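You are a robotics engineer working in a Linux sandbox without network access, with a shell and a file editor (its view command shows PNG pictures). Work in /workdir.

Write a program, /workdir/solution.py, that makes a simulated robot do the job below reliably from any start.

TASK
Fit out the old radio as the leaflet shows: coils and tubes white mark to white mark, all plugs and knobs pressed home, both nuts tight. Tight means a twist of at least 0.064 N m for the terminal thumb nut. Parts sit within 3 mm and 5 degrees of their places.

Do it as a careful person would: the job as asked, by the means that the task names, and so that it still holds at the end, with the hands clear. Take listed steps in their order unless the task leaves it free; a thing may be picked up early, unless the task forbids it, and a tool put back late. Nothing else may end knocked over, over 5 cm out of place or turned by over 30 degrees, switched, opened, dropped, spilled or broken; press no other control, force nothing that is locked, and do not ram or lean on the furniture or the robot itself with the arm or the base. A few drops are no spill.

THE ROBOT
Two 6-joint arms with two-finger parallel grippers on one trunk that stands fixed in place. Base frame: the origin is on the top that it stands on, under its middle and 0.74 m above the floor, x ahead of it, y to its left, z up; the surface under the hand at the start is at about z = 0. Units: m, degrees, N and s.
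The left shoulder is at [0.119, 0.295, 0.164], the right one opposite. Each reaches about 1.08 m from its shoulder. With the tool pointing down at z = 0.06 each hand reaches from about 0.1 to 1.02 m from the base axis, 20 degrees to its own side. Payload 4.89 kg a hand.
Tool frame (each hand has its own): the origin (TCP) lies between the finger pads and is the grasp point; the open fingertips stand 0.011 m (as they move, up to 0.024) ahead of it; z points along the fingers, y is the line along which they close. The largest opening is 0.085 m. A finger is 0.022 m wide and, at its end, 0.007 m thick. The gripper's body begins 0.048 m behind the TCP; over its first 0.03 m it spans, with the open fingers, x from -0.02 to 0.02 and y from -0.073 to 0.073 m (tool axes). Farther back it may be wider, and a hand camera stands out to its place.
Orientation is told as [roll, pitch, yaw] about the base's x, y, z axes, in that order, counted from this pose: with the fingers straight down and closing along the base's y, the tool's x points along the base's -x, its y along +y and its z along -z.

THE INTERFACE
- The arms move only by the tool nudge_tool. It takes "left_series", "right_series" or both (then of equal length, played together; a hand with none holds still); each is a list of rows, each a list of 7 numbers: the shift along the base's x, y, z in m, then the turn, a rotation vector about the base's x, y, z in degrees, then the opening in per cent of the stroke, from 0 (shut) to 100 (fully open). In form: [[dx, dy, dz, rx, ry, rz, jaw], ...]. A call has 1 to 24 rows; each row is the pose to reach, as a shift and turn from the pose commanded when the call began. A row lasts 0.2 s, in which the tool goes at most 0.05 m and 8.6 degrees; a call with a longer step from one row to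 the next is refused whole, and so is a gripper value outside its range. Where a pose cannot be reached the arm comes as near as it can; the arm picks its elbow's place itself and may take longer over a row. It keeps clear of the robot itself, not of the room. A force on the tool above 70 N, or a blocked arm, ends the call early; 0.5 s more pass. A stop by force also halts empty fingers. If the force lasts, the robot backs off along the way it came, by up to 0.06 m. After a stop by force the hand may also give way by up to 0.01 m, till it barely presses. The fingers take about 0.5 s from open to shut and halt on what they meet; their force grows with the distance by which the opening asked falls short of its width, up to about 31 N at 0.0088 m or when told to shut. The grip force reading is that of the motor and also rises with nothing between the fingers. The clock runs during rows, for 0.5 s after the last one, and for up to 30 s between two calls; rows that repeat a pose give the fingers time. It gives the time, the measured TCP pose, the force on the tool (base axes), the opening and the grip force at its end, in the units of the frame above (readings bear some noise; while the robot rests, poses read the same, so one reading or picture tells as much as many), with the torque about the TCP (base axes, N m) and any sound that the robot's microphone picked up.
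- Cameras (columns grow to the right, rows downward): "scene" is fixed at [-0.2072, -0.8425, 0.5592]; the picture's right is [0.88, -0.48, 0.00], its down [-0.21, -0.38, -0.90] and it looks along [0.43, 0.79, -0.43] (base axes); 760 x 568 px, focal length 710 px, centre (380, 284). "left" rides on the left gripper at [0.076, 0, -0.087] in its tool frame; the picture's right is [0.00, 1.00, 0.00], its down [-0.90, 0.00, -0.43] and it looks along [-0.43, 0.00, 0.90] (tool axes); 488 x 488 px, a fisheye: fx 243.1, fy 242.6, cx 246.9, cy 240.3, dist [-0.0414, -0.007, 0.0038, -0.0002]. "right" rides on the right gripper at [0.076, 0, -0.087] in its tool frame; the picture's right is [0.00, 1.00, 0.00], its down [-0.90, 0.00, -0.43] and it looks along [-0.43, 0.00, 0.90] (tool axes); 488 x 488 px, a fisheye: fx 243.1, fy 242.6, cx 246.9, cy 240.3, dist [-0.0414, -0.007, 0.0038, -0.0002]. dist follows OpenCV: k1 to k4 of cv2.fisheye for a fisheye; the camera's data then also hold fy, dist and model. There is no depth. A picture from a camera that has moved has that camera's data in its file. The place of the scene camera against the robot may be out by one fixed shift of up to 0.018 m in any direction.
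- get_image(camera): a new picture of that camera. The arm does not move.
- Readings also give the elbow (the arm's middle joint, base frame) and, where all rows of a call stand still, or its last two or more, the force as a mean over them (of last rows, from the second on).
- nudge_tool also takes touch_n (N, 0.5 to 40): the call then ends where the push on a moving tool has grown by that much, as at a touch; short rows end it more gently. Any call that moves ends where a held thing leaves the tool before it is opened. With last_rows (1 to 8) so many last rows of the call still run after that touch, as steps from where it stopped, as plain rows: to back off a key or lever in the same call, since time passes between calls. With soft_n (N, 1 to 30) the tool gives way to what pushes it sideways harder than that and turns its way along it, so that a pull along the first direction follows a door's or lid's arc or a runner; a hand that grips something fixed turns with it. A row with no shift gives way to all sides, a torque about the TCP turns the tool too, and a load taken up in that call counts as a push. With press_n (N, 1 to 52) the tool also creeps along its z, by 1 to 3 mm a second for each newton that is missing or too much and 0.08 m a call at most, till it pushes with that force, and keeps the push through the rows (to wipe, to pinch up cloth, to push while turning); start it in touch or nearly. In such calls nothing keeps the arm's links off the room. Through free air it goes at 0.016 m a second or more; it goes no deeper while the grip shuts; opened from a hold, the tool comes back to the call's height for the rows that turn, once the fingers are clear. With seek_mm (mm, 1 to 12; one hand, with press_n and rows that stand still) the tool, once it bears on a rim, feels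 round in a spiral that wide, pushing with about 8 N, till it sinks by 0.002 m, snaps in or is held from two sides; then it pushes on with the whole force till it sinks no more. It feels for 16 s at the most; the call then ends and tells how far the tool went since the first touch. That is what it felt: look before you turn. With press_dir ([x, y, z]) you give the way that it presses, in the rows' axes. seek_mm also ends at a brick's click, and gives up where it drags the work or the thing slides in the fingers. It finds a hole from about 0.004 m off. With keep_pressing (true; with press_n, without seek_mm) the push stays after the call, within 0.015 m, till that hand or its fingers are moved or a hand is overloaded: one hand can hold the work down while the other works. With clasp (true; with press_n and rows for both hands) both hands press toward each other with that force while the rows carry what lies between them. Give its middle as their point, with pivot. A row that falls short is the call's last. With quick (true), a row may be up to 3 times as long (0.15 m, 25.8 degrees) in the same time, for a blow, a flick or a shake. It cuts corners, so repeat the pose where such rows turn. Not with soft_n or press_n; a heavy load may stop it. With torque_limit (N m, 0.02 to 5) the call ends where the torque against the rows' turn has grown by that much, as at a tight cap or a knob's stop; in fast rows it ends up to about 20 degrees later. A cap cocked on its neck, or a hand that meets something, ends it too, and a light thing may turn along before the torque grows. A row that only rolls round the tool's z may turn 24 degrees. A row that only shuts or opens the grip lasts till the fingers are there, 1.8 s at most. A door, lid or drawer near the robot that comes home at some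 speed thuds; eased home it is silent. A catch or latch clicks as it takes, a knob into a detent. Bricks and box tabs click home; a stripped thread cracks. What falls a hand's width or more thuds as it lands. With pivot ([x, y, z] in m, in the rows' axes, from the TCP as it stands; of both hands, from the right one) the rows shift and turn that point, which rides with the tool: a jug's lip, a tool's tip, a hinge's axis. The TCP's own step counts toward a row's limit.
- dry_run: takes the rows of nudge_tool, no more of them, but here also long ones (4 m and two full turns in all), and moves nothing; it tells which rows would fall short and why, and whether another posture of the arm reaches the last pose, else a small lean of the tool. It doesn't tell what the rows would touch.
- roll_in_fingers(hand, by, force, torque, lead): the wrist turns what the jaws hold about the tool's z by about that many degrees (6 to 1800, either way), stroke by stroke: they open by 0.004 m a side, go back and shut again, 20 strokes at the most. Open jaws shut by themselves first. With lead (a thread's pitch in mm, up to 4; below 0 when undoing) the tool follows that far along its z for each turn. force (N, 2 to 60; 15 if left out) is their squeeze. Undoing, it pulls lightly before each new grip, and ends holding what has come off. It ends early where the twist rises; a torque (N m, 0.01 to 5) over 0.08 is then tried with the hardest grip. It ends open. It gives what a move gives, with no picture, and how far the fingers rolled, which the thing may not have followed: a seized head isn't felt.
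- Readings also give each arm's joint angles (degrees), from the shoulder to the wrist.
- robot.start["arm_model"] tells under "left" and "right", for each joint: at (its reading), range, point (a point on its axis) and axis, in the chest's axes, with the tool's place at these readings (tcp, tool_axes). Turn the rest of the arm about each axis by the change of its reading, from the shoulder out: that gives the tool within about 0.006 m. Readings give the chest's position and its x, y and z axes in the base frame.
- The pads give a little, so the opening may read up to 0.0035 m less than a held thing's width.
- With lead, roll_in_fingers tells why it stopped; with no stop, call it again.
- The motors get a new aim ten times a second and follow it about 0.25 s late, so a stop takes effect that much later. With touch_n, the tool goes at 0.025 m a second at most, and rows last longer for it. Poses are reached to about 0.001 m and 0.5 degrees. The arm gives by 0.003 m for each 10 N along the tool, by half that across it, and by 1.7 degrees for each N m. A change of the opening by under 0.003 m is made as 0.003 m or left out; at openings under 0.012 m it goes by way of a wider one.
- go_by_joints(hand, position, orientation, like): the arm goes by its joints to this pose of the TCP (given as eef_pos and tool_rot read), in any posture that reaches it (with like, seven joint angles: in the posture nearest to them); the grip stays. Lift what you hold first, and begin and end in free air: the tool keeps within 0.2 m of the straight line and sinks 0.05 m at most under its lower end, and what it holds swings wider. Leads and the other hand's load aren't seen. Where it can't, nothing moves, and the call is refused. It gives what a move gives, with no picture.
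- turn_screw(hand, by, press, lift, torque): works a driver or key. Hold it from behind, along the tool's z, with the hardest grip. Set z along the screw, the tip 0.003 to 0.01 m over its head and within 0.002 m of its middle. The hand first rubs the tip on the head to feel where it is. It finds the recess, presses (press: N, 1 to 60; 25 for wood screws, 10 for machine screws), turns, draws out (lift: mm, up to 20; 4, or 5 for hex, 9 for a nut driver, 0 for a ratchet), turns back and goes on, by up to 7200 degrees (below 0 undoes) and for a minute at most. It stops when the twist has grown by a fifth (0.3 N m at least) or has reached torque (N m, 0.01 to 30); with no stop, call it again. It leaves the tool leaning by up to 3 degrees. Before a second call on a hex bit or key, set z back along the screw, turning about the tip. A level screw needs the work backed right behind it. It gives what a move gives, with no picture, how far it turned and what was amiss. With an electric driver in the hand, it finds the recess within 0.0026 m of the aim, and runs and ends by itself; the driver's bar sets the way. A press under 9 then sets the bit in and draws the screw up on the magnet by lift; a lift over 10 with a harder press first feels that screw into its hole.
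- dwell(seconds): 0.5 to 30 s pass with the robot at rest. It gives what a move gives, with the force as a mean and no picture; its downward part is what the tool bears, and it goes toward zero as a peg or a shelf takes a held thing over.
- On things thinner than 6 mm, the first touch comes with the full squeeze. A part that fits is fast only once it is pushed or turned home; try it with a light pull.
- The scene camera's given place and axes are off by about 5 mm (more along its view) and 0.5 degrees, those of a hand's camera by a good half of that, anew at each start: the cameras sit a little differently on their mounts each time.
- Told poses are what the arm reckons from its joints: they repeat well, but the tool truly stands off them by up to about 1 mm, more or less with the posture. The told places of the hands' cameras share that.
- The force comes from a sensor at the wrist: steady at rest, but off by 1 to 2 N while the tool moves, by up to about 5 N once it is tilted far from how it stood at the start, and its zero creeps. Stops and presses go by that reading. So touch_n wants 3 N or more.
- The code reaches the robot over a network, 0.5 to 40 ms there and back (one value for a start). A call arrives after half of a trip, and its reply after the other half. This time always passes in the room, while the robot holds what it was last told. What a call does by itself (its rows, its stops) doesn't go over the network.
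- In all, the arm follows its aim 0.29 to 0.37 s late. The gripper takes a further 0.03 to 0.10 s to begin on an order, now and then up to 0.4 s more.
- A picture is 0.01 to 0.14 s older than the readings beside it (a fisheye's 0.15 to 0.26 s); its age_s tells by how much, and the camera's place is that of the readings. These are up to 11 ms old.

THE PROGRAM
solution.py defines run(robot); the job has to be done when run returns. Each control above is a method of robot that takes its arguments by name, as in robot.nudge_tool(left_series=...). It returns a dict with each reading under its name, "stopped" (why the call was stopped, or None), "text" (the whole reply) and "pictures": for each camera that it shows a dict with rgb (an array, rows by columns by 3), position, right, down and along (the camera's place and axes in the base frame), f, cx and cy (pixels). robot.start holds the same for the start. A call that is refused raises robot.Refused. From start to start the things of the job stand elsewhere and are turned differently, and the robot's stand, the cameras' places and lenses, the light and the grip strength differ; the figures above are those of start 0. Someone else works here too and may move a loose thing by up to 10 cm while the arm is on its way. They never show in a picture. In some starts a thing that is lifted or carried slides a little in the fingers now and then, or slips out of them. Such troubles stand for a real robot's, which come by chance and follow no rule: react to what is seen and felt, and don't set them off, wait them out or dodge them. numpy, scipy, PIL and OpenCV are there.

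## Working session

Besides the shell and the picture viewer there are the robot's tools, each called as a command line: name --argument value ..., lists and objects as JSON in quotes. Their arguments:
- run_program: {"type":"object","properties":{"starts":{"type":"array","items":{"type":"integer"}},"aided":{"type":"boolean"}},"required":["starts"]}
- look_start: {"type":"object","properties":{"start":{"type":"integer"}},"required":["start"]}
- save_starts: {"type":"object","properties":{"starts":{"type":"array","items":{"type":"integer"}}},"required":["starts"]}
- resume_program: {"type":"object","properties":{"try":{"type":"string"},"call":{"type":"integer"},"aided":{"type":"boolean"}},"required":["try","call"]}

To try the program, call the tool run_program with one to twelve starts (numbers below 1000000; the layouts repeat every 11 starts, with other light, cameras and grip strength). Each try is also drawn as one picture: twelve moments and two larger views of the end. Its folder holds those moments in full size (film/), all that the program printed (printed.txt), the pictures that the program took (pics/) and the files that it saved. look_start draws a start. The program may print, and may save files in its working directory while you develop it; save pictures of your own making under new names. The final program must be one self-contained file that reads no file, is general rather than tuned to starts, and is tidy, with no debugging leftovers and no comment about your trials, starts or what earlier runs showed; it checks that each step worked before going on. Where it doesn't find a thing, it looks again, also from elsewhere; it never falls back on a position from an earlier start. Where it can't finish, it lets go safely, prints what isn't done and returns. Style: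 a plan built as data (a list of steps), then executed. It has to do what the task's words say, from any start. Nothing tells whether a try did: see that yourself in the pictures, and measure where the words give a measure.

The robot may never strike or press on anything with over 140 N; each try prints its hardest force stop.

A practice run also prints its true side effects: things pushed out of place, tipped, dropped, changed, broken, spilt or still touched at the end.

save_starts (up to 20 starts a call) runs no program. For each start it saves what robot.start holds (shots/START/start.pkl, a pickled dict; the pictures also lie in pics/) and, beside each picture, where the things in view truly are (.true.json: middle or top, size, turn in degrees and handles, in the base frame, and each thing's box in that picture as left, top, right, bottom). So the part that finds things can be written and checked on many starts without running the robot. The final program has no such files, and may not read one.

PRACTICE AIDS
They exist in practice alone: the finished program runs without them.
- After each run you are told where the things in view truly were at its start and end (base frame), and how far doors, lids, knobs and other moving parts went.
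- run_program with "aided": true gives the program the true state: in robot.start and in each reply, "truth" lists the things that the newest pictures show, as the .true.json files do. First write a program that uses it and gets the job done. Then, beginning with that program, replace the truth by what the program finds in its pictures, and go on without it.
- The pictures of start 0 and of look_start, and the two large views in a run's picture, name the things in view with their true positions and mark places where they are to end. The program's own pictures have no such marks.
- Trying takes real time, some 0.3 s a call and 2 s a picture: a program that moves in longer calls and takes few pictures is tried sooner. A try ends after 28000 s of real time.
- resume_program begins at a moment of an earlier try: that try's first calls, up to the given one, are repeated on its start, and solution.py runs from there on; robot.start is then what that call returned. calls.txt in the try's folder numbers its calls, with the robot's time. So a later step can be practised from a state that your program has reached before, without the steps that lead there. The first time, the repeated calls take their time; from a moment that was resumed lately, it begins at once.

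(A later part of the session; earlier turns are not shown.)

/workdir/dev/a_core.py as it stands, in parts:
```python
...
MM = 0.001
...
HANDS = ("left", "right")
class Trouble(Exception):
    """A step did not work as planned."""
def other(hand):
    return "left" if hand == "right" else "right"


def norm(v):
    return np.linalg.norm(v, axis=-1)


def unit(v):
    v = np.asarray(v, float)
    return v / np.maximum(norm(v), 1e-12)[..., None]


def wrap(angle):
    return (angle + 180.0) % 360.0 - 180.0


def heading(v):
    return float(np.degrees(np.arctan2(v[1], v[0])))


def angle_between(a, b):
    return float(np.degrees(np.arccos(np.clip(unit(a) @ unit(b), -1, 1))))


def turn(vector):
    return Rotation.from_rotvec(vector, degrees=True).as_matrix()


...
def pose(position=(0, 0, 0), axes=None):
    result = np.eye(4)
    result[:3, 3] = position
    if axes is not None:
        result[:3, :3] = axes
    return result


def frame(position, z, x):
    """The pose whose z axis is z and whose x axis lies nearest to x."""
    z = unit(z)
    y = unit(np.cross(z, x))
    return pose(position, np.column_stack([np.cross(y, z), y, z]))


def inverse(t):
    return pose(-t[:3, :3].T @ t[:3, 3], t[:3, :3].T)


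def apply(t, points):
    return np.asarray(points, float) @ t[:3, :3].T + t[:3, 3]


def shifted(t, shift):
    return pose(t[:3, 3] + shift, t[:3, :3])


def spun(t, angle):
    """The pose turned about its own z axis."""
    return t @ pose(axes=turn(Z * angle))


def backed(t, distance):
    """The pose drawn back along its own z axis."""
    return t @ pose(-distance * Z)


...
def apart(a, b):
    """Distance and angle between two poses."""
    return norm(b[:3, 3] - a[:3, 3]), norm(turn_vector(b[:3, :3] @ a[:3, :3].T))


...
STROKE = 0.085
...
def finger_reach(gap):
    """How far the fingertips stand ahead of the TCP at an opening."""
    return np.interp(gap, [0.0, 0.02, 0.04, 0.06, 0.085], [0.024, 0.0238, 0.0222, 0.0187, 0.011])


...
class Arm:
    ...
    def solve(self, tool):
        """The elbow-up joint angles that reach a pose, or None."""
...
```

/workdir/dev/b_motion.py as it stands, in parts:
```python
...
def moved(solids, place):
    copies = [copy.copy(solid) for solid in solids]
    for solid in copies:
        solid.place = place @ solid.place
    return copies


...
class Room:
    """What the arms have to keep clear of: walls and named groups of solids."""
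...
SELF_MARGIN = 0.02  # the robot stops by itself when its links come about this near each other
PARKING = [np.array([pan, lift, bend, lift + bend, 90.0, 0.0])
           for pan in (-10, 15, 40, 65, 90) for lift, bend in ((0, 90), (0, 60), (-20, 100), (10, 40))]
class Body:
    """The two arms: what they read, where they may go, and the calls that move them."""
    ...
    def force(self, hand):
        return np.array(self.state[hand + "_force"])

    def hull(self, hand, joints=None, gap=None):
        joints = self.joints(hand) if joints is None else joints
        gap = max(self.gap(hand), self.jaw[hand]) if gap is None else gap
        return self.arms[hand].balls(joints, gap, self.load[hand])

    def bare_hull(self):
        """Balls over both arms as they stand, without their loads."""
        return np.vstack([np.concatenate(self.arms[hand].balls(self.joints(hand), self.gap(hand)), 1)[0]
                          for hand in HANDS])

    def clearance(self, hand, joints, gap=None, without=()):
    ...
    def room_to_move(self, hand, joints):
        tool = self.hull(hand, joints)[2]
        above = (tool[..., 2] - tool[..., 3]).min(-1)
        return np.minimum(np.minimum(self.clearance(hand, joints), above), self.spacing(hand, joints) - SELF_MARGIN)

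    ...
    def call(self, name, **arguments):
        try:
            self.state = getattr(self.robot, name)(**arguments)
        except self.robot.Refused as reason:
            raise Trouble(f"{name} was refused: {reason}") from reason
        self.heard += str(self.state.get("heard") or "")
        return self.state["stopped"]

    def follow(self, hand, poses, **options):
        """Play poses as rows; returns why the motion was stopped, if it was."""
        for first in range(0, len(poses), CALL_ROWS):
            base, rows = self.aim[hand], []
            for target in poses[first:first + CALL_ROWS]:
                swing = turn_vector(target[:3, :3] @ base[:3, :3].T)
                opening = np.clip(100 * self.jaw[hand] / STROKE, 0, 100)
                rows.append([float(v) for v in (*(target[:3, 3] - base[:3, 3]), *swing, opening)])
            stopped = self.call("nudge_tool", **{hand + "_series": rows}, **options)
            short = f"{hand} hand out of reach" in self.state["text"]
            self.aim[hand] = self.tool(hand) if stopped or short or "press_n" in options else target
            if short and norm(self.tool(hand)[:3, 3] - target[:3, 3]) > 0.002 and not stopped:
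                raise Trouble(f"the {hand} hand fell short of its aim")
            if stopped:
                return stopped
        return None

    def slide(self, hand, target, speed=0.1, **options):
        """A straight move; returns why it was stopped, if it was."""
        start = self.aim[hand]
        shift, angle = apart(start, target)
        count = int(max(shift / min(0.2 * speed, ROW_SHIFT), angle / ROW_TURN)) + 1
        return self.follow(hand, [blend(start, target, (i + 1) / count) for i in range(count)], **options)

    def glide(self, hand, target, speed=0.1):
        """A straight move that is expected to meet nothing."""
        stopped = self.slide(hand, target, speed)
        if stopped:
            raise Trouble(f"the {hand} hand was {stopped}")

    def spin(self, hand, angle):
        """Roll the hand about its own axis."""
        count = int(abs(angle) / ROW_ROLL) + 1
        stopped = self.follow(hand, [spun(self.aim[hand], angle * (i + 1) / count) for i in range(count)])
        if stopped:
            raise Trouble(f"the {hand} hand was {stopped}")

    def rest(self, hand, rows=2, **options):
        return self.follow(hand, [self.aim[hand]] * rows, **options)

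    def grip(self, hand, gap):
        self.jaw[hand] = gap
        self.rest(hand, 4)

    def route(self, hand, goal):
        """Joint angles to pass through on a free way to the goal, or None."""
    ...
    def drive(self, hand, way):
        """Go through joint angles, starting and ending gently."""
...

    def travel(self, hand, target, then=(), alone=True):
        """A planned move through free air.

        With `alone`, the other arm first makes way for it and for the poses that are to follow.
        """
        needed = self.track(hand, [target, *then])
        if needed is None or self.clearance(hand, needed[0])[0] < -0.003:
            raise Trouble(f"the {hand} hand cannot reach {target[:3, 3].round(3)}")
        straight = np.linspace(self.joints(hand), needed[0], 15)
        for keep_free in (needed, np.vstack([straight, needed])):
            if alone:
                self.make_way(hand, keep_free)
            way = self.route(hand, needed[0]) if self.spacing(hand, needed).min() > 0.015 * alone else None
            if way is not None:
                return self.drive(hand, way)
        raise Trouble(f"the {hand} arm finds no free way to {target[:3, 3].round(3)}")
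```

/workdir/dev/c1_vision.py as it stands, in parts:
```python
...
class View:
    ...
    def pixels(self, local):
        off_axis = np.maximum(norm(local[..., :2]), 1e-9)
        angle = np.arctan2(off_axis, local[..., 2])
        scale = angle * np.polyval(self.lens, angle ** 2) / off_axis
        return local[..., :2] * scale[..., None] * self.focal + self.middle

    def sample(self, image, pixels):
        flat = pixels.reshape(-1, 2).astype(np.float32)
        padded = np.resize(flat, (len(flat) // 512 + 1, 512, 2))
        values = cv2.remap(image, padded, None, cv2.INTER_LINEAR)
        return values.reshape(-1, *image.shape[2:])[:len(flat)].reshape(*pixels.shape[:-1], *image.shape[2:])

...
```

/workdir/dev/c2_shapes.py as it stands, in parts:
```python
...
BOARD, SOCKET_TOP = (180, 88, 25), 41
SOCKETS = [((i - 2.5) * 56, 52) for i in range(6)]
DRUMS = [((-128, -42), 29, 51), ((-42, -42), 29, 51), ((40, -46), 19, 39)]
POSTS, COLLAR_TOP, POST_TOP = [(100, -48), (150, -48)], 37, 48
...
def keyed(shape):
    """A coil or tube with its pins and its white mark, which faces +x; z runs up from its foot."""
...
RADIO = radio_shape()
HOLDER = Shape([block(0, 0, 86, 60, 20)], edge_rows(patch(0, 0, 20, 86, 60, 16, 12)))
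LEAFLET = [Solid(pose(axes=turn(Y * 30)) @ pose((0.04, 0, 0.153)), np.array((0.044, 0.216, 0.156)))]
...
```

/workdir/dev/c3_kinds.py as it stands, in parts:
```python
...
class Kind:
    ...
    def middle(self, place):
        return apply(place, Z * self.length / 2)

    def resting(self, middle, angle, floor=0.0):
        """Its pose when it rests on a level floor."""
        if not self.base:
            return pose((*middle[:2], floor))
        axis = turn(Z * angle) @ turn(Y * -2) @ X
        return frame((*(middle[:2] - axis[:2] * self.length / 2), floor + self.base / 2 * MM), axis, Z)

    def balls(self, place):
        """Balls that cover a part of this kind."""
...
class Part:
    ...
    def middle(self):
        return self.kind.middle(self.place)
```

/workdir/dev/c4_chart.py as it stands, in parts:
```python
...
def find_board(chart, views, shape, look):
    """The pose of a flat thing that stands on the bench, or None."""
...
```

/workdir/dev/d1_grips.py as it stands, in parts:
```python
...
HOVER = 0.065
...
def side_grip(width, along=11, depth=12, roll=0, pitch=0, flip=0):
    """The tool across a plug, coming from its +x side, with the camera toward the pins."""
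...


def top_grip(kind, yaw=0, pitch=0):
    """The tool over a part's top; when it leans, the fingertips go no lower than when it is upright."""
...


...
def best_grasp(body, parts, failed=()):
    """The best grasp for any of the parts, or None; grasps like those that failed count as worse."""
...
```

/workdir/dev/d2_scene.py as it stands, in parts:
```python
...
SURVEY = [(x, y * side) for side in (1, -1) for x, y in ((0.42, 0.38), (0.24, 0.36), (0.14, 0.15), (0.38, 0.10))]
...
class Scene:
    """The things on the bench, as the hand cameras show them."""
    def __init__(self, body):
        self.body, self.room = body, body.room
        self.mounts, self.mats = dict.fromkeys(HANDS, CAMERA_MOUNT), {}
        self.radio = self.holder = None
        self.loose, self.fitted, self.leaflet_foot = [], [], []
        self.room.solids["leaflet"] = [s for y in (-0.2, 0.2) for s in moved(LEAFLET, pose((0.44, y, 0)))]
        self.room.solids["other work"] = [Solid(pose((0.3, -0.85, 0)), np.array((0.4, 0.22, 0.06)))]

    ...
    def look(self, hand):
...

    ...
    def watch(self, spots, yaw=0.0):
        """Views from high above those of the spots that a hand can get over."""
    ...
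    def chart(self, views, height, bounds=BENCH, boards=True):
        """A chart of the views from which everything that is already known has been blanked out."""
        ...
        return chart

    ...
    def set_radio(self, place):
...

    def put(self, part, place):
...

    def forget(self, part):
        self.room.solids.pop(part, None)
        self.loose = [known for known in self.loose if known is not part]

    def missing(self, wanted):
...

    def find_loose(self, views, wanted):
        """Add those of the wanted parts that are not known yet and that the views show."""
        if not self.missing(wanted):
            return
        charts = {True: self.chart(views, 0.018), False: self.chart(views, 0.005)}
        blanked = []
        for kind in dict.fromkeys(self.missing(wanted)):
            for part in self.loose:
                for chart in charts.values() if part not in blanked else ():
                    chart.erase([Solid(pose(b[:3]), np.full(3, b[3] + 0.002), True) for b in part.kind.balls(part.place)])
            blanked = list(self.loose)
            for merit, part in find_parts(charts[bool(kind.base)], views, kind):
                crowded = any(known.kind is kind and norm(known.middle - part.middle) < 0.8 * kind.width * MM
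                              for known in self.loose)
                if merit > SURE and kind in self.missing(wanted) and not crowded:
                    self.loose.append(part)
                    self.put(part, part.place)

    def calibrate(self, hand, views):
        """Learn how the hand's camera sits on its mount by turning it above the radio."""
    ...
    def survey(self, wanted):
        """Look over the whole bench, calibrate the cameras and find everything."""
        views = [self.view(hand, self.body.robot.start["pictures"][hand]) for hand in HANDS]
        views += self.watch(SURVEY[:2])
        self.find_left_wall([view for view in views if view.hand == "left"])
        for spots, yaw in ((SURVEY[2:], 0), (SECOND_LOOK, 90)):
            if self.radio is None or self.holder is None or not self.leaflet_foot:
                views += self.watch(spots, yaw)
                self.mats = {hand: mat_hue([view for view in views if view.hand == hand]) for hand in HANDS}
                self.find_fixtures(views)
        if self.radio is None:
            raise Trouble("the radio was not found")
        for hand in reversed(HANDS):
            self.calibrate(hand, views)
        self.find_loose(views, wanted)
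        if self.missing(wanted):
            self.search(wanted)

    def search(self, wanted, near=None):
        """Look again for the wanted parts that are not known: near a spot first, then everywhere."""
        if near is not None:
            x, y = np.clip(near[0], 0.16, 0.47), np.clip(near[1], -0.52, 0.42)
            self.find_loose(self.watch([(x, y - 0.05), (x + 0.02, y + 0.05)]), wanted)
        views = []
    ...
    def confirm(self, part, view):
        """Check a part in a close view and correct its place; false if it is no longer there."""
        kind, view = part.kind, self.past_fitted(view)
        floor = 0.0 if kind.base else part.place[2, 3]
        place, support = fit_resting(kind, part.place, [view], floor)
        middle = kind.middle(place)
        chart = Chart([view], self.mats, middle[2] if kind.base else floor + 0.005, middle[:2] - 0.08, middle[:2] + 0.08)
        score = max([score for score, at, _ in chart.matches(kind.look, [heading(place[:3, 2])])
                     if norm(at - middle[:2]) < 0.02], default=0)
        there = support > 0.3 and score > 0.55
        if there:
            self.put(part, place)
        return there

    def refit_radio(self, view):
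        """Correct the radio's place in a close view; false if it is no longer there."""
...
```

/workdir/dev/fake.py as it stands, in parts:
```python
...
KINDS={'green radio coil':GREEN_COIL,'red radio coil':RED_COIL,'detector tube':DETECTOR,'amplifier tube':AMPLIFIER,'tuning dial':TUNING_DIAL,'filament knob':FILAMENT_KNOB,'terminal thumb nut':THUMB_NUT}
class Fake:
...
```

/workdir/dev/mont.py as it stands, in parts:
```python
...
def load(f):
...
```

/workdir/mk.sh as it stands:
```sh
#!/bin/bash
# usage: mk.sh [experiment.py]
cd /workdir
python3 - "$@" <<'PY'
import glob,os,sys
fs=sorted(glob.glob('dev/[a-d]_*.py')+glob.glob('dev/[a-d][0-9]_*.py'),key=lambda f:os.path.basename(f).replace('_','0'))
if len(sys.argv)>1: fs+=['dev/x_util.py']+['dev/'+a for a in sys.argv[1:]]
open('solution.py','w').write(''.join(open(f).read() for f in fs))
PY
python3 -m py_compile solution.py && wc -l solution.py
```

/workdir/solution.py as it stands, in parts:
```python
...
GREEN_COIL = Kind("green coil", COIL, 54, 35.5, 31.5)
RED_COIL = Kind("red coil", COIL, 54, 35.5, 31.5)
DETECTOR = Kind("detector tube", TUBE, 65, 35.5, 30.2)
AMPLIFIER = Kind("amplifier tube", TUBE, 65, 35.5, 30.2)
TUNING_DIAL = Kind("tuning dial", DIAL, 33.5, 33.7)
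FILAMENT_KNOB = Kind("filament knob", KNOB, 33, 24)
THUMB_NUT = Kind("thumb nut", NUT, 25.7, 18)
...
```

```bash
cd /workdir/dev && python3 - <<'E'
import re
def sub(f,a,b):
    s=open(f).read(); assert s.count(a)==1,(f,a,s.count(a)); open(f,'w').write(s.replace(a,b))
sub('b_motion.py','''        joints = self.joints(hand) if joints is None else joints
        gap = max(self.gap(hand), self.jaw[hand]) if gap is None else gap
        return self.arms[hand].balls(joints, gap, self.load[hand])
''','''        """Balls over an arm and its load, or, with a gap, over the empty hand at that opening."""
        joints = self.joints(hand) if joints is None else joints
        if gap is not None:
            return self.arms[hand].balls(joints, gap)
        return self.arms[hand].balls(joints, max(self.gap(hand), self.jaw[hand]), self.load[hand])
''')
sub('b_motion.py','''        return np.vstack([np.concatenate(self.arms[hand].balls(self.joints(hand), self.gap(hand)), 1)[0]
                          for hand in HANDS])
''','''        return np.vstack([np.concatenate(self.hull(hand, gap=self.gap(hand)), 1)[0] for hand in HANDS])
''')
sub('b_motion.py','''            short = f"{hand} hand out of reach" in self.state["text"]
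            self.aim[hand] = self.tool(hand) if stopped or short or "press_n" in options else target
            if short and norm(self.tool(hand)[:3, 3] - target[:3, 3]) > 0.002 and not stopped:
                raise Trouble(f"the {hand} hand fell short of its aim")
            if stopped:
                return stopped
        return None
''','''            off, swing = apart(self.tool(hand), target)
            astray = (off > 0.0025 or swing > 1.5) and norm(self.force(hand)) < 8
            self.aim[hand] = self.tool(hand) if stopped or astray else target
            if stopped:
                return stopped
            if astray and f"{hand} hand out of reach" in self.state["text"]:
                raise Trouble(f"the {hand} hand fell short of its aim")
        return None
''')
sub('b_motion.py','''    def spin(self, hand, angle):
''','''    def settle(self, hand, target):
        """Go to a pose nearby and take out what is left of the arm's error."""
        self.glide(hand, target)
        error = target[:3, 3] - self.tool(hand)[:3, 3]
        if norm(error) > 0.0004:
            self.glide(hand, shifted(self.aim[hand], error))
        self.aim[hand] = self.tool(hand)

    def feel(self, hand, target, force=6, speed=0.025):
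        """Go toward a pose till the hand touches something; returns how much of the way is left."""
        self.slide(hand, target, speed, touch_n=force)
        return (target[:3, 3] - self.tool(hand)[:3, 3]) @ target[:3, 2]

    def press(self, hand, force, **options):
        """Press down, then ease off; returns the pose that the tool had under the push."""
        free = self.force(hand)[2]
        self.rest(hand, 8, press_n=force, press_dir=[0, 0, -1], **options)
        pressed = self.tool(hand)
        self.aim[hand] = shifted(pressed, -Z * YIELD * max(self.force(hand)[2] - free, 0))
        self.slide(hand, pressed)
        self.aim[hand] = self.tool(hand)
        return pressed

    def spin(self, hand, angle):
''')
sub('b_motion.py','''PARKING = ''','''YIELD = 0.0004  # how far the arm gives for each newton
PARKING = ''')
sub('b_motion.py','self.rest(hand, 4)','self.rest(hand, 3)')
sub('d2_scene.py','there = support > 0.3 and score > 0.55','there = support > 0.6 or (support > 0.3 and score > 0.5)')
E
cat > d3_hands.py <<'E'


# ---------------------------------------------------------------------------------------------
# Picking up, handing over and inspecting
# ---------------------------------------------------------------------------------------------

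MEETINGS = list(itertools.product((0.2, 0.25), (0.33, 0.29, 0.37), (0, -0.06, 0.06), (45, 32, 58)))
LOOK_ROUND = (-150, -90, -30, 30, 90, 150)  # wrist angles at which a plug is shown to the other hand


@dataclass
class Hold:
    """A part in a hand: its pose in the tool frame, and what is to happen to it next."""
    hand: str
    kind: Kind
    grip: np.ndarray
    stage: str


def centred(grip):
    """Where a part ends up when the jaws close on it; its x axis then faces a hand that is beside it."""
    beside = abs(grip[2, 2]) < 0.75
    return frame(grip[:3, 3] * (1, 0, 1), grip[:3, 2] * (1, 0, 1), -Z if beside else X)


def viewpoint(kind, place):
    """From where the free hand looks at a plug's pins and base."""
    return backed(place @ side_grip(kind.base * MM), 0.04)


def find_mark(kind, grip, views, carrier):
    """The angle about a plug's axis at which its white mark is, or None.

    Glare runs along the whole base, the mark only along its lower part.
    """
    angles = np.arange(0, 360, 2)
    out = np.stack([np.cos(np.radians(angles)), np.sin(np.radians(angles)), 0 * angles], -1)
    points = out[:, None] * kind.base / 2 * MM + np.array([5, 8, 11, 14, 18.5, 20, 21.5])[:, None] * Z * MM
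    score = np.zeros(len(angles))
    for view in views:
        relative = inverse(view.place(carrier)) @ grip
        facing = (out * unit((inverse(relative)[:3, 3] - points[:, 2]) * (1, 1, 0))).sum(-1)
        white = view.sample(view.tone, view.pixels(apply(relative, points))).min(-1)
        contrast = np.clip(white[:, :4].min(1) - white[:, 4:].mean(1), 0, None)
        score += contrast * np.clip(3 * facing - 0.8, 0, 1)
    score = ndimage.uniform_filter1d(score, 11, mode="wrap")
    best = angles[score.argmax()]
    return float(best) if score.max() > 1 + 1.5 * score[abs(wrap(angles - best)) > 40].max() else None


class Handler:
    """Brings a part from the bench into a grip from above in which its pose is known."""

    def __init__(self, body, scene):
        self.body, self.scene = body, scene
        self.hold, self.failed, self.last_seen = None, [], None

    def note(self, hand, kind, grip, stage):
        self.hold = Hold(hand, kind, grip, stage)
        self.body.load = {hand: kind.balls(grip), other(hand): None}

    def shut(self, hand, width):
        """Close the jaws on something of about that width; if there is nothing, open them again."""
        before = self.body.jaw[hand]
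        self.body.grip(hand, 0)
        found = abs(self.body.gap(hand) - width) < 0.0055
        if not found:
            self.body.grip(hand, before)
        return found

    def let_go(self, spare=0.01):
        hand = self.hold.hand
        self.hold = self.body.load[hand] = None
        self.body.grip(hand, self.body.gap(hand) + spare)

    def notice_loss(self):
        if self.hold and self.body.gap(self.hold.hand) < 0.008:
            print(f"The {self.hold.kind.name} has slipped out of the {self.hold.hand} hand.")
            self.last_seen = self.body.tool(self.hold.hand)[:3, 3]
            self.let_go(0.02)

    def approach(self, grasp):
        """Hover over a part and look at it closely; returns the corrected grasp pose."""
        body, part, hand, tool = self.body, grasp.part, grasp.hand, grasp.tool
        body.jaw[hand] = grasp.width + grasp.spare
        for _ in range(3):
            body.travel(hand, backed(tool, HOVER), [tool])
            before, self.last_seen = part.place, part.middle
            if not self.scene.confirm(part, self.scene.look(hand)):
                self.scene.forget(part)
                raise Trouble("it is no longer where it was seen")
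            tool = part.place @ inverse(before) @ tool
            if body.leeway(hand, [backed(tool, HOVER), tool], body.jaw[hand], [part]) < -0.004:
                raise Trouble("there is no room for the fingers")
            if norm(part.middle - part.kind.middle(before)) < 0.003:
                return tool
        raise Trouble("its place is not clear")

    def pick(self, kind, wanted):
        body, scene = self.body, self.scene
        if scene.missing([kind]):
            scene.search(wanted, self.last_seen)
        grasp = best_grasp(body, [part for part in scene.loose if part.kind is kind], self.failed)
        if grasp is None:
            raise Trouble("it was not found" if scene.missing([kind]) else "it cannot be reached")
        self.failed.append(grasp)
        hand, part, tool = grasp.hand, grasp.part, self.approach(grasp)
        body.settle(hand, backed(tool, 0.045))
        if body.feel(hand, tool) > 0.0025 or not self.shut(hand, grasp.width):
            body.glide(hand, backed(tool, HOVER))
            raise Trouble("the fingers missed it")
        scene.forget(part)
        stage = "lay down" if not grasp.direct else "hand over" if kind.base else "fit"
        self.note(hand, kind, centred(inverse(body.tool(hand)) @ part.place), stage)
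        lifted = shifted(tool, HOVER * Z)
        if body.leeway(hand, [tool, lifted], grasp.width) < -0.002:
            lifted = backed(tool, HOVER)
        body.glide(hand, lifted, 0.08)
        self.notice_loss()

    def lay_down(self):
        """Lay the held part on a free spot of the mat."""
        body, hold = self.body, self.hold
        hand, kind, here = hold.hand, hold.kind, body.tool(hold.hand)
        options = []
        for x, y in itertools.product(np.arange(0.2, 0.48, 0.03), np.arange(-0.51, 0.5, 0.03)):
            space = body.room.gap(np.array([[[x, y, 0.02, 0.055]]]))[0]
            for angle in range(0, 360, 45) if space > -0.01 else ():
                place = kind.resting(np.array([x, y]), angle)
                tool = (place if kind.base else spun(place, angle)) @ inverse(hold.grip)
                shift, swing = apart(here, tool)
                options.append((shift + swing / 1000 - 15 * space, place, tool))
        for _, place, tool in sorted(options, key=lambda option: option[0])[:200]:
            if body.leeway(hand, [shifted(tool, HOVER * Z), tool], 0.055) > 0.008:
                break
        else:
            raise Trouble("there is no free spot to lay it down")
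        body.travel(hand, shifted(tool, HOVER * Z), [tool])
        body.glide(hand, shifted(tool, 0.03 * Z))
        body.feel(hand, shifted(tool, -0.003 * Z), 4, 0.015)
        self.let_go(0.016)
        self.scene.add(Part(kind, place))
        body.glide(hand, shifted(tool, HOVER * Z))

    def meeting(self, kind, top_hand, base_grip=None):
        """A pose for a plug between the hands: one comes from its top, the other from its +x side."""
        body, base_hand = self.body, other(top_hand)
        for height, x, y, rise in MEETINGS:
            axis = turn(X * rise) @ Y * (1, 1 if top_hand == "left" else -1, 1)
            place = frame((x, y, height), axis, Z)
            top, looking = place @ top_grip(kind), viewpoint(kind, place)
            giving = looking if base_grip is None else place @ inverse(base_grip)
            ways = [(top_hand, [backed(top, 0.09), top]), (base_hand, [giving, backed(giving, 0.04)]),
                    (base_hand, [looking, backed(looking, 0.05)])]
            if all(body.leeway(hand, poses, STROKE) > 0.006 for hand, poses in ways):
                return place
        raise Trouble("the hands find no place to meet")

    def hand_over(self):
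        """The other hand takes the plug by its top."""
        body, scene, hold = self.body, self.scene, self.hold
        giver, taker, kind = hold.hand, other(hold.hand), hold.kind
        place = self.meeting(kind, taker, hold.grip)
        body.travel(giver, place @ inverse(hold.grip))
        body.jaw[taker] = kind.width * MM + 0.022
        body.travel(taker, backed(place @ top_grip(kind), 0.09), alone=False)
        grip, support = self.refit([scene.look(giver), scene.look(taker)], [0.005, 0.001, 0.005, 1, 8, 0])
        if support < 0.25:
            hold.stage = "lay down"
            raise Trouble("it does not lie in the fingers as it should")
        place = body.tool(giver) @ grip
        tool = place @ top_grip(kind)
        body.glide(taker, backed(tool, 0.06))
        if body.feel(taker, tool, 7) > 0.004 or not self.shut(taker, kind.width * MM):
            body.glide(taker, backed(tool, 0.09))
            raise Trouble("the other hand missed it")
        self.note(taker, kind, centred(inverse(body.tool(taker)) @ place), "inspect")
        body.grip(giver, 0.058)
        body.glide(giver, backed(body.aim[giver], 0.04))

    def refit(self, views, sigma):
        """The held part's pose in the tool frame as the views show it, and the support for that."""
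        hold = self.hold
        return fit(hold.kind.shape, hold.grip, views, sigma, (9, 6, 4, 3, 2, 1.5), hold.hand)[:2]

    def present(self):
        """Hold the plug in front of the free hand's camera."""
        body, hand, kind = self.body, self.hold.hand, self.hold.kind
        place = frame(*(body.tool(hand) @ self.hold.grip)[:3, [3, 2]].T, Z)
        if place[2, 2] > 0.9 or body.leeway(other(hand), [viewpoint(kind, place)], STROKE) < 0:
            place = self.meeting(kind, hand)
            body.travel(hand, place @ top_grip(kind))
        body.jaw[other(hand)] = STROKE
        body.travel(other(hand), viewpoint(kind, place), alone=False)

    def inspect(self):
        """Turn the plug before the free hand's camera to find its pose and its white mark."""
        body, hold = self.body, self.hold
        hand, kind, views = hold.hand, hold.kind, []
        self.present()
        for angle in LOOK_ROUND:
            body.spin(hand, (angle - body.joints(hand)[5]) * body.arms[hand].mirror[1])
            views.append(self.scene.look(other(hand)))
        body.glide(other(hand), backed(body.aim[other(hand)], 0.05))
        slack = [0.0015] * 3 + [0.1] * 3
        grip = fit(kind.shape, hold.grip, views, [0.003, 0.003, 0.004, 4, 4, 0], (8, 5, 3, 2, 1.5), hand, slack)[0]
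        angle = find_mark(kind, grip, views, hand)
        if angle is None:
            raise Trouble("its white mark was not found")
        grip, support, _ = fit(keyed(kind.shape), spun(grip, angle), views, [0.001, 0.001, 0.001, 1, 1, 5],
                               (3, 2, 1.5, 1.5), hand, slack)
        if support < 0.3:
            raise Trouble("its pose in the fingers is not clear")
        self.note(hand, kind, grip, "fit")

    def hand_back(self):
        """The free hand takes the plug by its base again, turned so that the next grip will differ."""
        body, hold = self.body, self.hold
        giver, taker, kind = hold.hand, other(hold.hand), hold.kind
        self.present()
        here = body.tool(giver)
        swing = heading(here[:3, :3].T @ body.tool(taker)[:3, 2]) + 60
        wrist = body.joints(giver)[5]
        body.spin(giver, (wrap(wrist + swing * body.arms[giver].mirror[1]) - wrist) * body.arms[giver].mirror[1])
        place = frame(*(body.tool(giver) @ hold.grip)[:3, [3, 2]].T, Z)
        tool = place @ side_grip(kind.base * MM)
        body.grip(taker, 0.055)
        if body.feel(taker, tool, 7) > 0.004 or not self.shut(taker, kind.base * MM):
            body.glide(taker, backed(tool, 0.06))
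            raise Trouble("the other hand missed it")
        self.note(taker, kind, centred(inverse(body.tool(taker)) @ place), "hand over")
        body.grip(giver, 0.058)
        body.glide(giver, backed(body.aim[giver], 0.09))
E
cat > d4_job.py <<'E'


# ---------------------------------------------------------------------------------------------
# The job
# ---------------------------------------------------------------------------------------------

PUSH, FIRM_PUSH = 26, 34  # newtons, with the part in the fingers and with the shut fingers on its top
TWIST, PITCH = 0.1, 0.8  # for the thumb nuts: N m and mm
ABOVE = 0.055
ATTEMPTS = 8


@dataclass(eq=False)
class Step:
    """A part of this kind is to be fastened at `seat`, which is given in the radio's frame."""
    name: str
    kind: Kind
    seat: np.ndarray
    fasten: str


def plug_step(kind, socket):
    seat = pose(np.array((*SOCKETS[socket], SOCKET_TOP)) * MM, turn(Z * -90))
    return Step(f"{kind.name} in socket {socket + 1}", kind, seat, "push")


def knob_step(kind, shaft):
    at, _, top = DRUMS[shaft]
    return Step(f"{kind.name} on shaft {shaft + 1}", kind, pose(np.array((*at, top + 2.5)) * MM), "push")


def nut_step(post):
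    seat = pose(np.array((*POSTS[post], COLLAR_TOP)) * MM)
    return Step(f"thumb nut on terminal {post + 1}", THUMB_NUT, seat, "screw")


PLAN = [
    plug_step(GREEN_COIL, 0),
    plug_step(RED_COIL, 2),
    plug_step(DETECTOR, 3),
    plug_step(AMPLIFIER, 1),
    plug_step(AMPLIFIER, 4),
    plug_step(AMPLIFIER, 5),
    knob_step(TUNING_DIAL, 0),
    knob_step(TUNING_DIAL, 1),
    knob_step(FILAMENT_KNOB, 2),
    nut_step(0),
    nut_step(1),
]


class Job:
    """Works through the steps of a plan, checking each one and trying again where it has to."""

    def __init__(self, robot, plan):
        self.body = Body(robot, Room())
        self.scene = Scene(self.body)
        self.handler = Handler(self.body, self.scene)
        self.to_do = list(plan)

    def wanted(self):
        return [step.kind for step in self.to_do]

    def seat_options(self, step):
        """Turns of the part about its seat that the hand has room for, each with its tool poses."""
        body, hold = self.body, self.handler.hold
        options = []
        for yaw in (0,) if step.kind.base else range(0, 360, 15):
            tool = self.scene.radio @ spun(step.seat, yaw) @ inverse(hold.grip)
            way = [shifted(tool, ABOVE * Z), tool]
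            way += [spun(tool, swing) for swing in (-125, 0, 125)] if step.fasten == "screw" else []
            leeway = body.leeway(hold.hand, way, step.kind.width * MM + 0.01, ["radio"])
            if leeway > -0.003:
                options.append((apart(body.aim[hold.hand], tool)[1] - 20000 * min(leeway, 0.015), yaw, way))
        return sorted(options, key=lambda option: option[0])

    def fit(self, step):
        """Carry the held part over its seat, look, and fasten it there."""
        body, scene, hold = self.body, self.scene, self.handler.hold
        options = self.seat_options(step)
        if not options:
            hold.stage = "hand back" if step.kind.base else "lay down"
            raise Trouble("the hand does not reach the seat with this grip")
        _, yaw, way = options[0]
        body.travel(hold.hand, way[0], way[1:])
        view = scene.look(hold.hand)
        if not scene.refit_radio(view):
            scene.find_radio()
            raise Trouble("the radio is not where it was seen")
        if not step.kind.base:
            grip, support = self.handler.refit([view], [0.002, 0.0002, 0.001, 0, 2, 0])
            if support > 0.3 and apart(grip, hold.grip)[0] > 0.0012:
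                hold.grip = grip
        tool = scene.radio @ spun(step.seat, yaw) @ inverse(hold.grip)
        getattr(self, step.fasten)(step, hold.hand, tool)
        scene.add(Part(step.kind, scene.radio @ step.seat), scene.fitted)
        self.to_do.remove(step)

    def push(self, step, hand, tool):
        """Push a plug or a knob home; `tool` is where the hand is when it is."""
        body = self.body
        body.settle(hand, shifted(tool, 0.018 * Z))
        body.heard = ""
        body.feel(hand, tool, 5, 0.01)
        left = body.press(hand, PUSH, seek_mm=3)[2, 3] - tool[2, 3]
        home = "snap" in body.heard and left < 0.002
        if not home and left > 0.009:
            body.glide(hand, shifted(tool, ABOVE * Z), 0.05)
            self.handler.hold.stage = "inspect" if step.kind.base else "fit"
            raise Trouble("it does not go in")
        self.handler.let_go()
        body.glide(hand, shifted(body.aim[hand], HOVER * Z))
        if not home:
            self.press_top(step, hand)

    def press_top(self, step, hand):
        """Press a part that stands in its seat home with the shut fingers."""
        body = self.body
        top = apply(self.scene.radio @ step.seat, Z * (step.kind.length + finger_reach(0)))
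        tool = frame(top, -Z, body.aim[hand][:3, 0])
        body.glide(hand, shifted(tool, 0.03 * Z))
        body.grip(hand, 0)
        body.feel(hand, shifted(tool, -0.004 * Z), 5, 0.015)
        left = body.press(hand, FIRM_PUSH)[2, 3] - top[2]
        body.glide(hand, shifted(tool, 0.03 * Z))
        if abs(left) > 0.003:
            raise Trouble("it is not home")

    def screw(self, step, hand, tool):
        """Set a nut on its post and turn it till it is tight."""
        body = self.body
        body.settle(hand, shifted(tool, 0.016 * Z))
        left = body.feel(hand, tool, 4, 0.008)
        if left > 0.0095:
            left = body.press(hand, 8, seek_mm=3)[2, 3] - tool[2, 3]
        if not 0.003 < left < 0.0095:
            body.glide(hand, shifted(tool, ABOVE * Z), 0.05)
            raise Trouble("it does not go on the post")
        self.handler.hold = body.load[hand] = None
        for _ in range(3):
            body.call("roll_in_fingers", hand=hand, by=1800, lead=PITCH, torque=TWIST)
            body.aim[hand], body.jaw[hand] = body.tool(hand), body.gap(hand)
            if body.state["fingers rolled"] < 1750:
                break
        body.glide(hand, shifted(body.aim[hand], HOVER * Z))

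    def advance(self, step):
        """Do the next thing that the step needs."""
        handler = self.handler
        if not self.scene.surveyed:
            self.scene.survey(self.wanted())
        elif handler.hold is None:
            handler.pick(step.kind, self.wanted())
        elif handler.hold.stage == "fit":
            self.fit(step)
        else:
            getattr(handler, handler.hold.stage.replace(" ", "_"))()

    def carry_out(self, step):
        """Returns whether the step was done."""
        setbacks, self.handler.failed = 0, []
        for _ in range(6 * ATTEMPTS):
            try:
                self.advance(step)
            except Trouble as trouble:
                print(f"{step.name}: {trouble}")
                setbacks += 1
                self.handler.notice_loss()
            if step not in self.to_do or setbacks == ATTEMPTS:
                break
        return step not in self.to_do

    def clear_away(self):
        """Lay down what is still held and raise both hands."""
        handler = self.handler
        for _ in range(4):
            try:
                if handler.hold and handler.hold.kind.base and handler.hold.stage in ("inspect", "fit", "hand back"):
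                    handler.hand_back()
                if handler.hold:
                    handler.lay_down()
                for hand in HANDS:
                    self.body.park(hand)
                return
            except Trouble as trouble:
                print(f"Clearing away: {trouble}")
                handler.notice_loss()


def run(robot):
    job = Job(robot, PLAN)
    for step in PLAN:
        if not job.carry_out(step):
            break
    job.clear_away()
    for step in job.to_do:
        print(f"Not done: {step.name}")
    if not job.to_do:
        print("The radio is fitted out.")
E
python3 - <<'E'
def sub(f,a,b):
    s=open(f).read(); assert s.count(a)==1,(f,a,s.count(a)); open(f,'w').write(s.replace(a,b))
sub('d2_scene.py','''    def forget(self, part):''','''    def add(self, part, group=None):
        (self.loose if group is None else group).append(part)
        self.put(part, part.place)

    def forget(self, part):''')
sub('d2_scene.py','''                    self.loose.append(part)
                    self.put(part, part.place)
''','''                    self.add(part)
''')
sub('d2_scene.py','''        self.radio = self.holder = None
''','''        self.radio, self.holder, self.surveyed = None, None, False
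''')
sub('d2_scene.py','''        views = [self.view(hand, self.body.robot.start["pictures"][hand]) for hand in HANDS]
        views += self.watch(SURVEY[:2])
''','''        self.radio = None
        views = [self.look(hand) for hand in HANDS] + self.watch(SURVEY[:2])
''')
sub('d2_scene.py','''        self.find_loose(views, wanted)
        if self.missing(wanted):
            self.search(wanted)
''','''        self.find_loose(views, wanted)
        self.surveyed = True
        if self.missing(wanted):
            self.search(wanted)

    def find_radio(self):
        views = self.watch(SURVEY)
        self.set_radio(find_board(self.chart(views, 0.022, boards=False), views, RADIO, RADIO_LOOK))
''')
sub('b_motion.py','''    def travel(self''','''    def park(self, hand):
        """Take a hand up and to its own side."""
        for spot in sorted(PARKING, key=lambda spot: abs(spot[0] - 15)):
            spot = np.append(spot[:5], self.joints(hand)[5])
            way = self.route(hand, spot) if self.room_to_move(hand, spot)[0] > 0.015 else None
            if way is not None:
                return self.drive(hand, way)

    def travel(self''')
E
cd /workdir; ./mk.sh
```

```text
1776 solution.py
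```

```bash
cd /workdir/dev && cat > t_job.py <<'E'
from fake import *
import dv,fake
G=dv.__dict__
SC=pickle.load(open('SC.pkl','rb')); KN={k.name:k for k in KINDS.values()}
class F2(Fake):
    def nudge_tool(s,**kw):
        if 'press_n' in kw: s.st['heard']='snap'
        else: s.st['heard']=None
        r=Fake.nudge_tool(s,**kw); r['text']=''; s.calls=getattr(s,'calls',0)+1; return r
    def roll_in_fingers(s,**kw):
        s.t+=160; r=dict(s.st); r['fingers rolled']=100; r['stopped']=None; return r
def go(n,seed=0,verbose=False):
    rng=np.random.default_rng(seed); rb=F2(n); job=Job(rb,PLAN); sc=job.scene; b=job.body; H=job.handler; D=SC[n]
    def survey(wanted):
        sc.watch(SURVEY[:2]); sc.room.left_wall=D['wall'][0]; v=sc.watch(SURVEY[2:])
        sc.room.left_wall,sc.room.back_wall=D['wall']; sc.room.solids['leaflet']=moved(LEAFLET,D['leaflet']@inverse(LEAFLET[0].place)); sc.set_radio(D['radio']); sc.room.solids['holder']=moved(HOLDER.bodies,D['holder'])
        for h in reversed(HANDS): sc.calibrate(h,[])
        for k,p in D['loose']: sc.add(Part(KN[k],p))
        sc.surveyed=True; print('   survey views',len(v)+2,round(rb.t))
    sc.survey=survey; sc.look=lambda h:None; sc.past_fitted=lambda v:v; sc.confirm=lambda p,v:True; sc.refit_radio=lambda v:True
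    G['fit']=lambda shape,place,*a,**k:(place,0.9,np.zeros(6)); G['find_mark']=lambda *a:float(rng.uniform(0,360)); G['best_views']=lambda *a:[]
    def shut(hand,width): rb.width[hand]=width; b.grip(hand,0); return True
    H.shut=shut; og=b.grip
    def grip(hand,gap):
        if gap>0: rb.width[hand]=0
        og(hand,gap)
    b.grip=grip; ofeel=b.feel
    def feel(hand,target,force=6,speed=0.025):
        if force==4 and speed==0.008: b.slide(hand,shifted(target,0.0075*Z)); return 0.0075
        return ofeel(hand,target,force,speed)
    b.feel=feel; oa=H.approach; log=[]
    def approach(g): log.append(f'{g.part.kind.name[:3]}:{g.hand[0]}{"" if g.direct else "*"}t{angle_between(g.tool[:3,2],-Z):.0f}w{g.width*1000:.0f}'); return oa(g)
    H.approach=approach
    t0=time.time()
    for step in PLAN:
        if not job.carry_out(step): break
    job.clear_away()
    print(n,'left',len(job.to_do),'sim',round(rb.t),'calls',rb.calls,'cpu',round(time.time()-t0),*log,flush=True)
if __name__=='__main__':
    for n in map(int,sys.argv[2:]): go(n,int(sys.argv[1]))
E
(timeout 550 python3 t_job.py 0 0 1 2 3 4 > o1.txt 2>&1 & timeout 550 python3 t_job.py 0 6 7 8 9 10 > o2.txt 2>&1; wait); cat o1.txt o2.txt
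```

```text
   survey views 8 35
amplifier tube in socket 5: the hand does not reach the seat with this grip
0 left 0 sim 805 calls 276 cpu 4 gre:lt2w32 red:lt2w32 det:rt15w30 amp:lt2w30 amp:lt2w30 amp:rt15w30 tun:rt0w34 tun:rt0w34 fil:rt0w24 thu:rt0w18 thu:rt0w18
   survey views 8 32
amplifier tube in socket 2: the right arm finds no free way to [0.241 0.016 0.161]
amplifier tube in socket 2: the right arm finds no free way to [0.241 0.016 0.161]
amplifier tube in socket 2: the right arm finds no free way to [0.241 0.016 0.161]
amplifier tube in socket 2: the right arm finds no free way to [0.241 0.016 0.161]
amplifier tube in socket 2: the right arm finds no free way to [0.241 0.016 0.161]
amplifier tube in socket 2: the right arm finds no free way to [0.241 0.016 0.161]
amplifier tube in socket 2: the right arm finds no free way to [0.241 0.016 0.161]
amplifier tube in socket 2: the right arm finds no free way to [0.241 0.016 0.161]
1 left 8 sim 258 calls 144 cpu 8 gre:lt2w32 red:lt2w14 det:lt2w30 amp:lt2w30
   survey views 8 37
amplifier tube in socket 5: the hand does not reach the seat with this grip
2 left 0 sim 825 calls 278 cpu 5 gre:lt2w32 red:lt2w32 det:lt23w30 amp:lt2w30 amp:lt2w30 amp:rt15w30 tun:rt0w34 tun:lt0w34 fil:rt0w24 thu:rt0w18 thu:lt0w18
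   survey views 8 32
3 left 0 sim 809 calls 267 cpu 5 gre:lt2w32 red:lt2w32 det:lt2w30 amp:lt2w30 amp:lt2w30 amp:rt2w30 tun:rt0w34 tun:lt0w34 fil:rt0w24 thu:rt0w18 thu:r*t28w18 thu:lt0w18
   survey views 8 35
amplifier tube in socket 2: the right arm finds no free way to [ 0.355 -0.037  0.161]
amplifier tube in socket 2: the right arm finds no free way to [ 0.355 -0.037  0.161]
amplifier tube in socket 2: the right arm finds no free way to [ 0.355 -0.037  0.161]
amplifier tube in socket 2: the right arm finds no free way to [ 0.355 -0.037  0.161]
amplifier tube in socket 2: the right arm finds no free way to [ 0.355 -0.037  0.161]
amplifier tube in socket 2: the right arm finds no free way to [ 0.355 -0.037  0.161]
amplifier tube in socket 2: the right arm finds no free way to [ 0.355 -0.037  0.161]
amplifier tube in socket 2: the right arm finds no free way to [ 0.355 -0.037  0.161]
4 left 8 sim 265 calls 143 cpu 8 gre:lt18w32 red:lt2w32 det:lt2w30 amp:lt2w14
   survey views 8 33
amplifier tube in socket 2: the right arm finds no free way to [0.337 0.112 0.161]
amplifier tube in socket 2: the right arm finds no free way to [0.337 0.112 0.161]
amplifier tube in socket 2: the right arm finds no free way to [0.337 0.112 0.161]
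amplifier tube in socket 2: the right arm finds no free way to [0.337 0.112 0.161]
amplifier tube in socket 2: the right arm finds no free way to [0.337 0.112 0.161]
amplifier tube in socket 2: the right arm finds no free way to [0.337 0.112 0.161]
amplifier tube in socket 2: the right arm finds no free way to [0.337 0.112 0.161]
amplifier tube in socket 2: the right arm finds no free way to [0.337 0.112 0.161]
6 left 8 sim 260 calls 145 cpu 9 gre:lt26w32 red:lt2w32 det:lt18w30 amp:lt2w30
   survey views 8 33
tuning dial on shaft 2: the left arm finds no free way to [ 0.197 -0.325  0.098]
thumb nut on terminal 2: the hand does not reach the seat with this grip
thumb nut on terminal 2: the hand does not reach the seat with this grip
thumb nut on terminal 2: the hand does not reach the seat with this grip
thumb nut on terminal 2: the hand does not reach the seat with this grip
thumb nut on terminal 2: the hand does not reach the seat with this grip
thumb nut on terminal 2: the hand does not reach the seat with this grip
thumb nut on terminal 2: the hand does not reach the seat with this grip
thumb nut on terminal 2: the hand does not reach the seat with this grip
7 left 1 sim 733 calls 328 cpu 10 gre:lt2w32 red:lt18w32 det:rt2w30 amp:lt2w30 amp:lt16w30 amp:rt15w30 tun:rt0w34 tun:lt0w34 tun:lt0w34 fil:rt0w24 thu:rt0w18 thu:rt0w18 thu:rt0w18 thu:rt0w18 thu:rt0w18 thu:rt0w18 thu:rt0w18 thu:rt0w18 thu:rt0w18
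   survey views 8 33
amplifier tube in socket 2: the right arm finds no free way to [0.23  0.009 0.161]
amplifier tube in socket 2: the right arm finds no free way to [0.23  0.009 0.161]
amplifier tube in socket 2: the right arm finds no free way to [0.23  0.009 0.161]
amplifier tube in socket 2: the right arm finds no free way to [0.23  0.009 0.161]
amplifier tube in socket 2: the right arm finds no free way to [0.23  0.009 0.161]
amplifier tube in socket 2: the right arm finds no free way to [0.23  0.009 0.161]
amplifier tube in socket 2: the right arm finds no free way to [0.23  0.009 0.161]
amplifier tube in socket 2: the right arm finds no free way to [0.23  0.009 0.161]
8 left 8 sim 246 calls 140 cpu 8 gre:lt2w32 red:lt18w32 det:lt16w30 amp:lt2w30
   survey views 8 32
amplifier tube in socket 2: the right arm finds no free way to [0.366 0.032 0.161]
amplifier tube in socket 2: the right arm finds no free way to [0.366 0.032 0.161]
amplifier tube in socket 2: the right arm finds no free way to [0.366 0.032 0.161]
amplifier tube in socket 2: the right arm finds no free way to [0.366 0.032 0.161]
amplifier tube in socket 2: the right arm finds no free way to [0.366 0.032 0.161]
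amplifier tube in socket 2: the right arm finds no free way to [0.366 0.032 0.161]
amplifier tube in socket 2: the right arm finds no free way to [0.366 0.032 0.161]
amplifier tube in socket 2: the right arm finds no free way to [0.366 0.032 0.161]
9 left 8 sim 267 calls 144 cpu 7 gre:lt2w32 red:lt2w32 det:lt2w30 amp:lt2w30
   survey views 8 33
amplifier tube in socket 2: the right arm finds no free way to [0.364 0.055 0.161]
amplifier tube in socket 2: the right arm finds no free way to [0.364 0.055 0.161]
amplifier tube in socket 2: the right arm finds no free way to [0.364 0.055 0.161]
amplifier tube in socket 2: the right arm finds no free way to [0.364 0.055 0.161]
amplifier tube in socket 2: the right arm finds no free way to [0.364 0.055 0.161]
amplifier tube in socket 2: the right arm finds no free way to [0.364 0.055 0.161]
amplifier tube in socket 2: the right arm finds no free way to [0.364 0.055 0.161]
amplifier tube in socket 2: the right arm finds no free way to [0.364 0.055 0.161]
10 left 8 sim 276 calls 153 cpu 8 gre:lt2w32 red:lt2w32 det:lt2w30 amp:l*t2w23 amp:lt2w30
```

```bash
cd /workdir/dev && cat > t7.py <<'E'
from t_job import *
for n,D in sorted(SC.items()):
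    rb=F2(n); job=Job(rb,PLAN); sc=job.scene; b=job.body
    sc.room.left_wall,sc.room.back_wall=D['wall']; sc.room.solids['leaflet']=moved(LEAFLET,D['leaflet']@inverse(LEAFLET[0].place)); sc.set_radio(D['radio']); sc.room.solids['holder']=moved(HOLDER.bodies,D['holder'])
    line=f'{n} radio {D["radio"][:2,3].round(3)} {heading(D["radio"][:3,0]):.0f}'
    for st in PLAN:
        r=[]
        for h in HANDS:
            ok=0
            for yaw in range(0,360,15):
                tool=sc.radio@st.seat@top_grip(st.kind,yaw); way=[shifted(tool,ABOVE*Z),tool]
                if st.fasten=='screw': way+=[spun(tool,s) for s in (-125,0,125)]
                ok+=b.leeway(h,way,st.kind.width*MM+0.01,['radio'])>-0.003
            r.append(ok)
        line+=f' {r[0]}/{r[1]}'
        sc.add(Part(st.kind,sc.radio@st.seat),sc.fitted)
    print(line)
    if n==7:
        tool=sc.radio@PLAN[-1].seat@top_grip(THUMB_NUT,0); print(tool[:3,3],[b.arms[h].solve(tool) for h in HANDS]); print([(k,p[:2,3]) for k,p in D['loose']])
E
python3 t7.py
```

```text
0 radio [ 0.221 -0.039] 79 23/24 23/23 23/24 23/23 23/23 23/23 23/23 23/23 24/23 7/7 6/7
1 radio [ 0.312 -0.053] -12 23/23 23/23 23/24 24/23 23/23 24/23 23/23 23/24 24/23 7/6 7/7
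2 radio [ 0.216 -0.018] 89 23/23 23/23 23/23 23/23 24/23 23/23 23/23 24/23 23/23 6/6 7/7
3 radio [ 0.4   -0.011] 84 23/23 24/23 23/23 23/24 23/24 23/23 23/23 23/23 23/23 6/7 7/7
4 radio [0.404 0.049] 92 23/23 23/23 23/23 23/23 23/23 23/23 23/24 23/23 23/24 6/7 7/7
6 radio [0.288 0.026] -88 24/23 24/23 23/24 23/23 23/23 24/23 23/23 23/24 24/23 7/6 7/7
7 radio [ 0.215 -0.075] -100 23/23 23/24 23/23 24/23 23/24 24/23 23/24 23/23 23/23 7/6 7/0
[ 0.1419 -0.2148  0.0624] [array([ 70.5741,  29.3663,  96.5796, 125.946 ,  90.    , -29.1578]), array([ 30.9548, -38.9082, 157.9741, 119.0659,  90.    , 130.6867])]
[('green coil', array([0.511 , 0.3409])), ('red coil', array([0.0945, 0.2074])), ('detector tube', array([ 0.409 , -0.0376])), ('amplifier tube', array([0.2068, 0.3764])), ('amplifier tube', array([0.3039, 0.328 ])), ('amplifier tube', array([0.4355, 0.0839])), ('tuning dial', array([ 0.1969, -0.3253])), ('tuning dial', array([ 0.4401, -0.243 ])), ('filament knob', array([ 0.4359, -0.1162])), ('thumb nut', array([ 0.3632, -0.3389])), ('thumb nut', array([ 0.3561, -0.4629]))]
8 radio [ 0.278 -0.078] -29 24/23 23/23 23/24 23/23 23/23 23/23 23/23 23/23 23/23 6/6 6/7
9 radio [ 0.311 -0.05 ] -92 23/23 23/23 23/23 23/23 23/23 23/23 24/23 23/23 24/23 6/7 7/6
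10 radio [ 0.311 -0.028] -90 23/23 24/23 23/23 23/23 23/23 23/23 23/23 23/23 24/23 7/7 7/6
```

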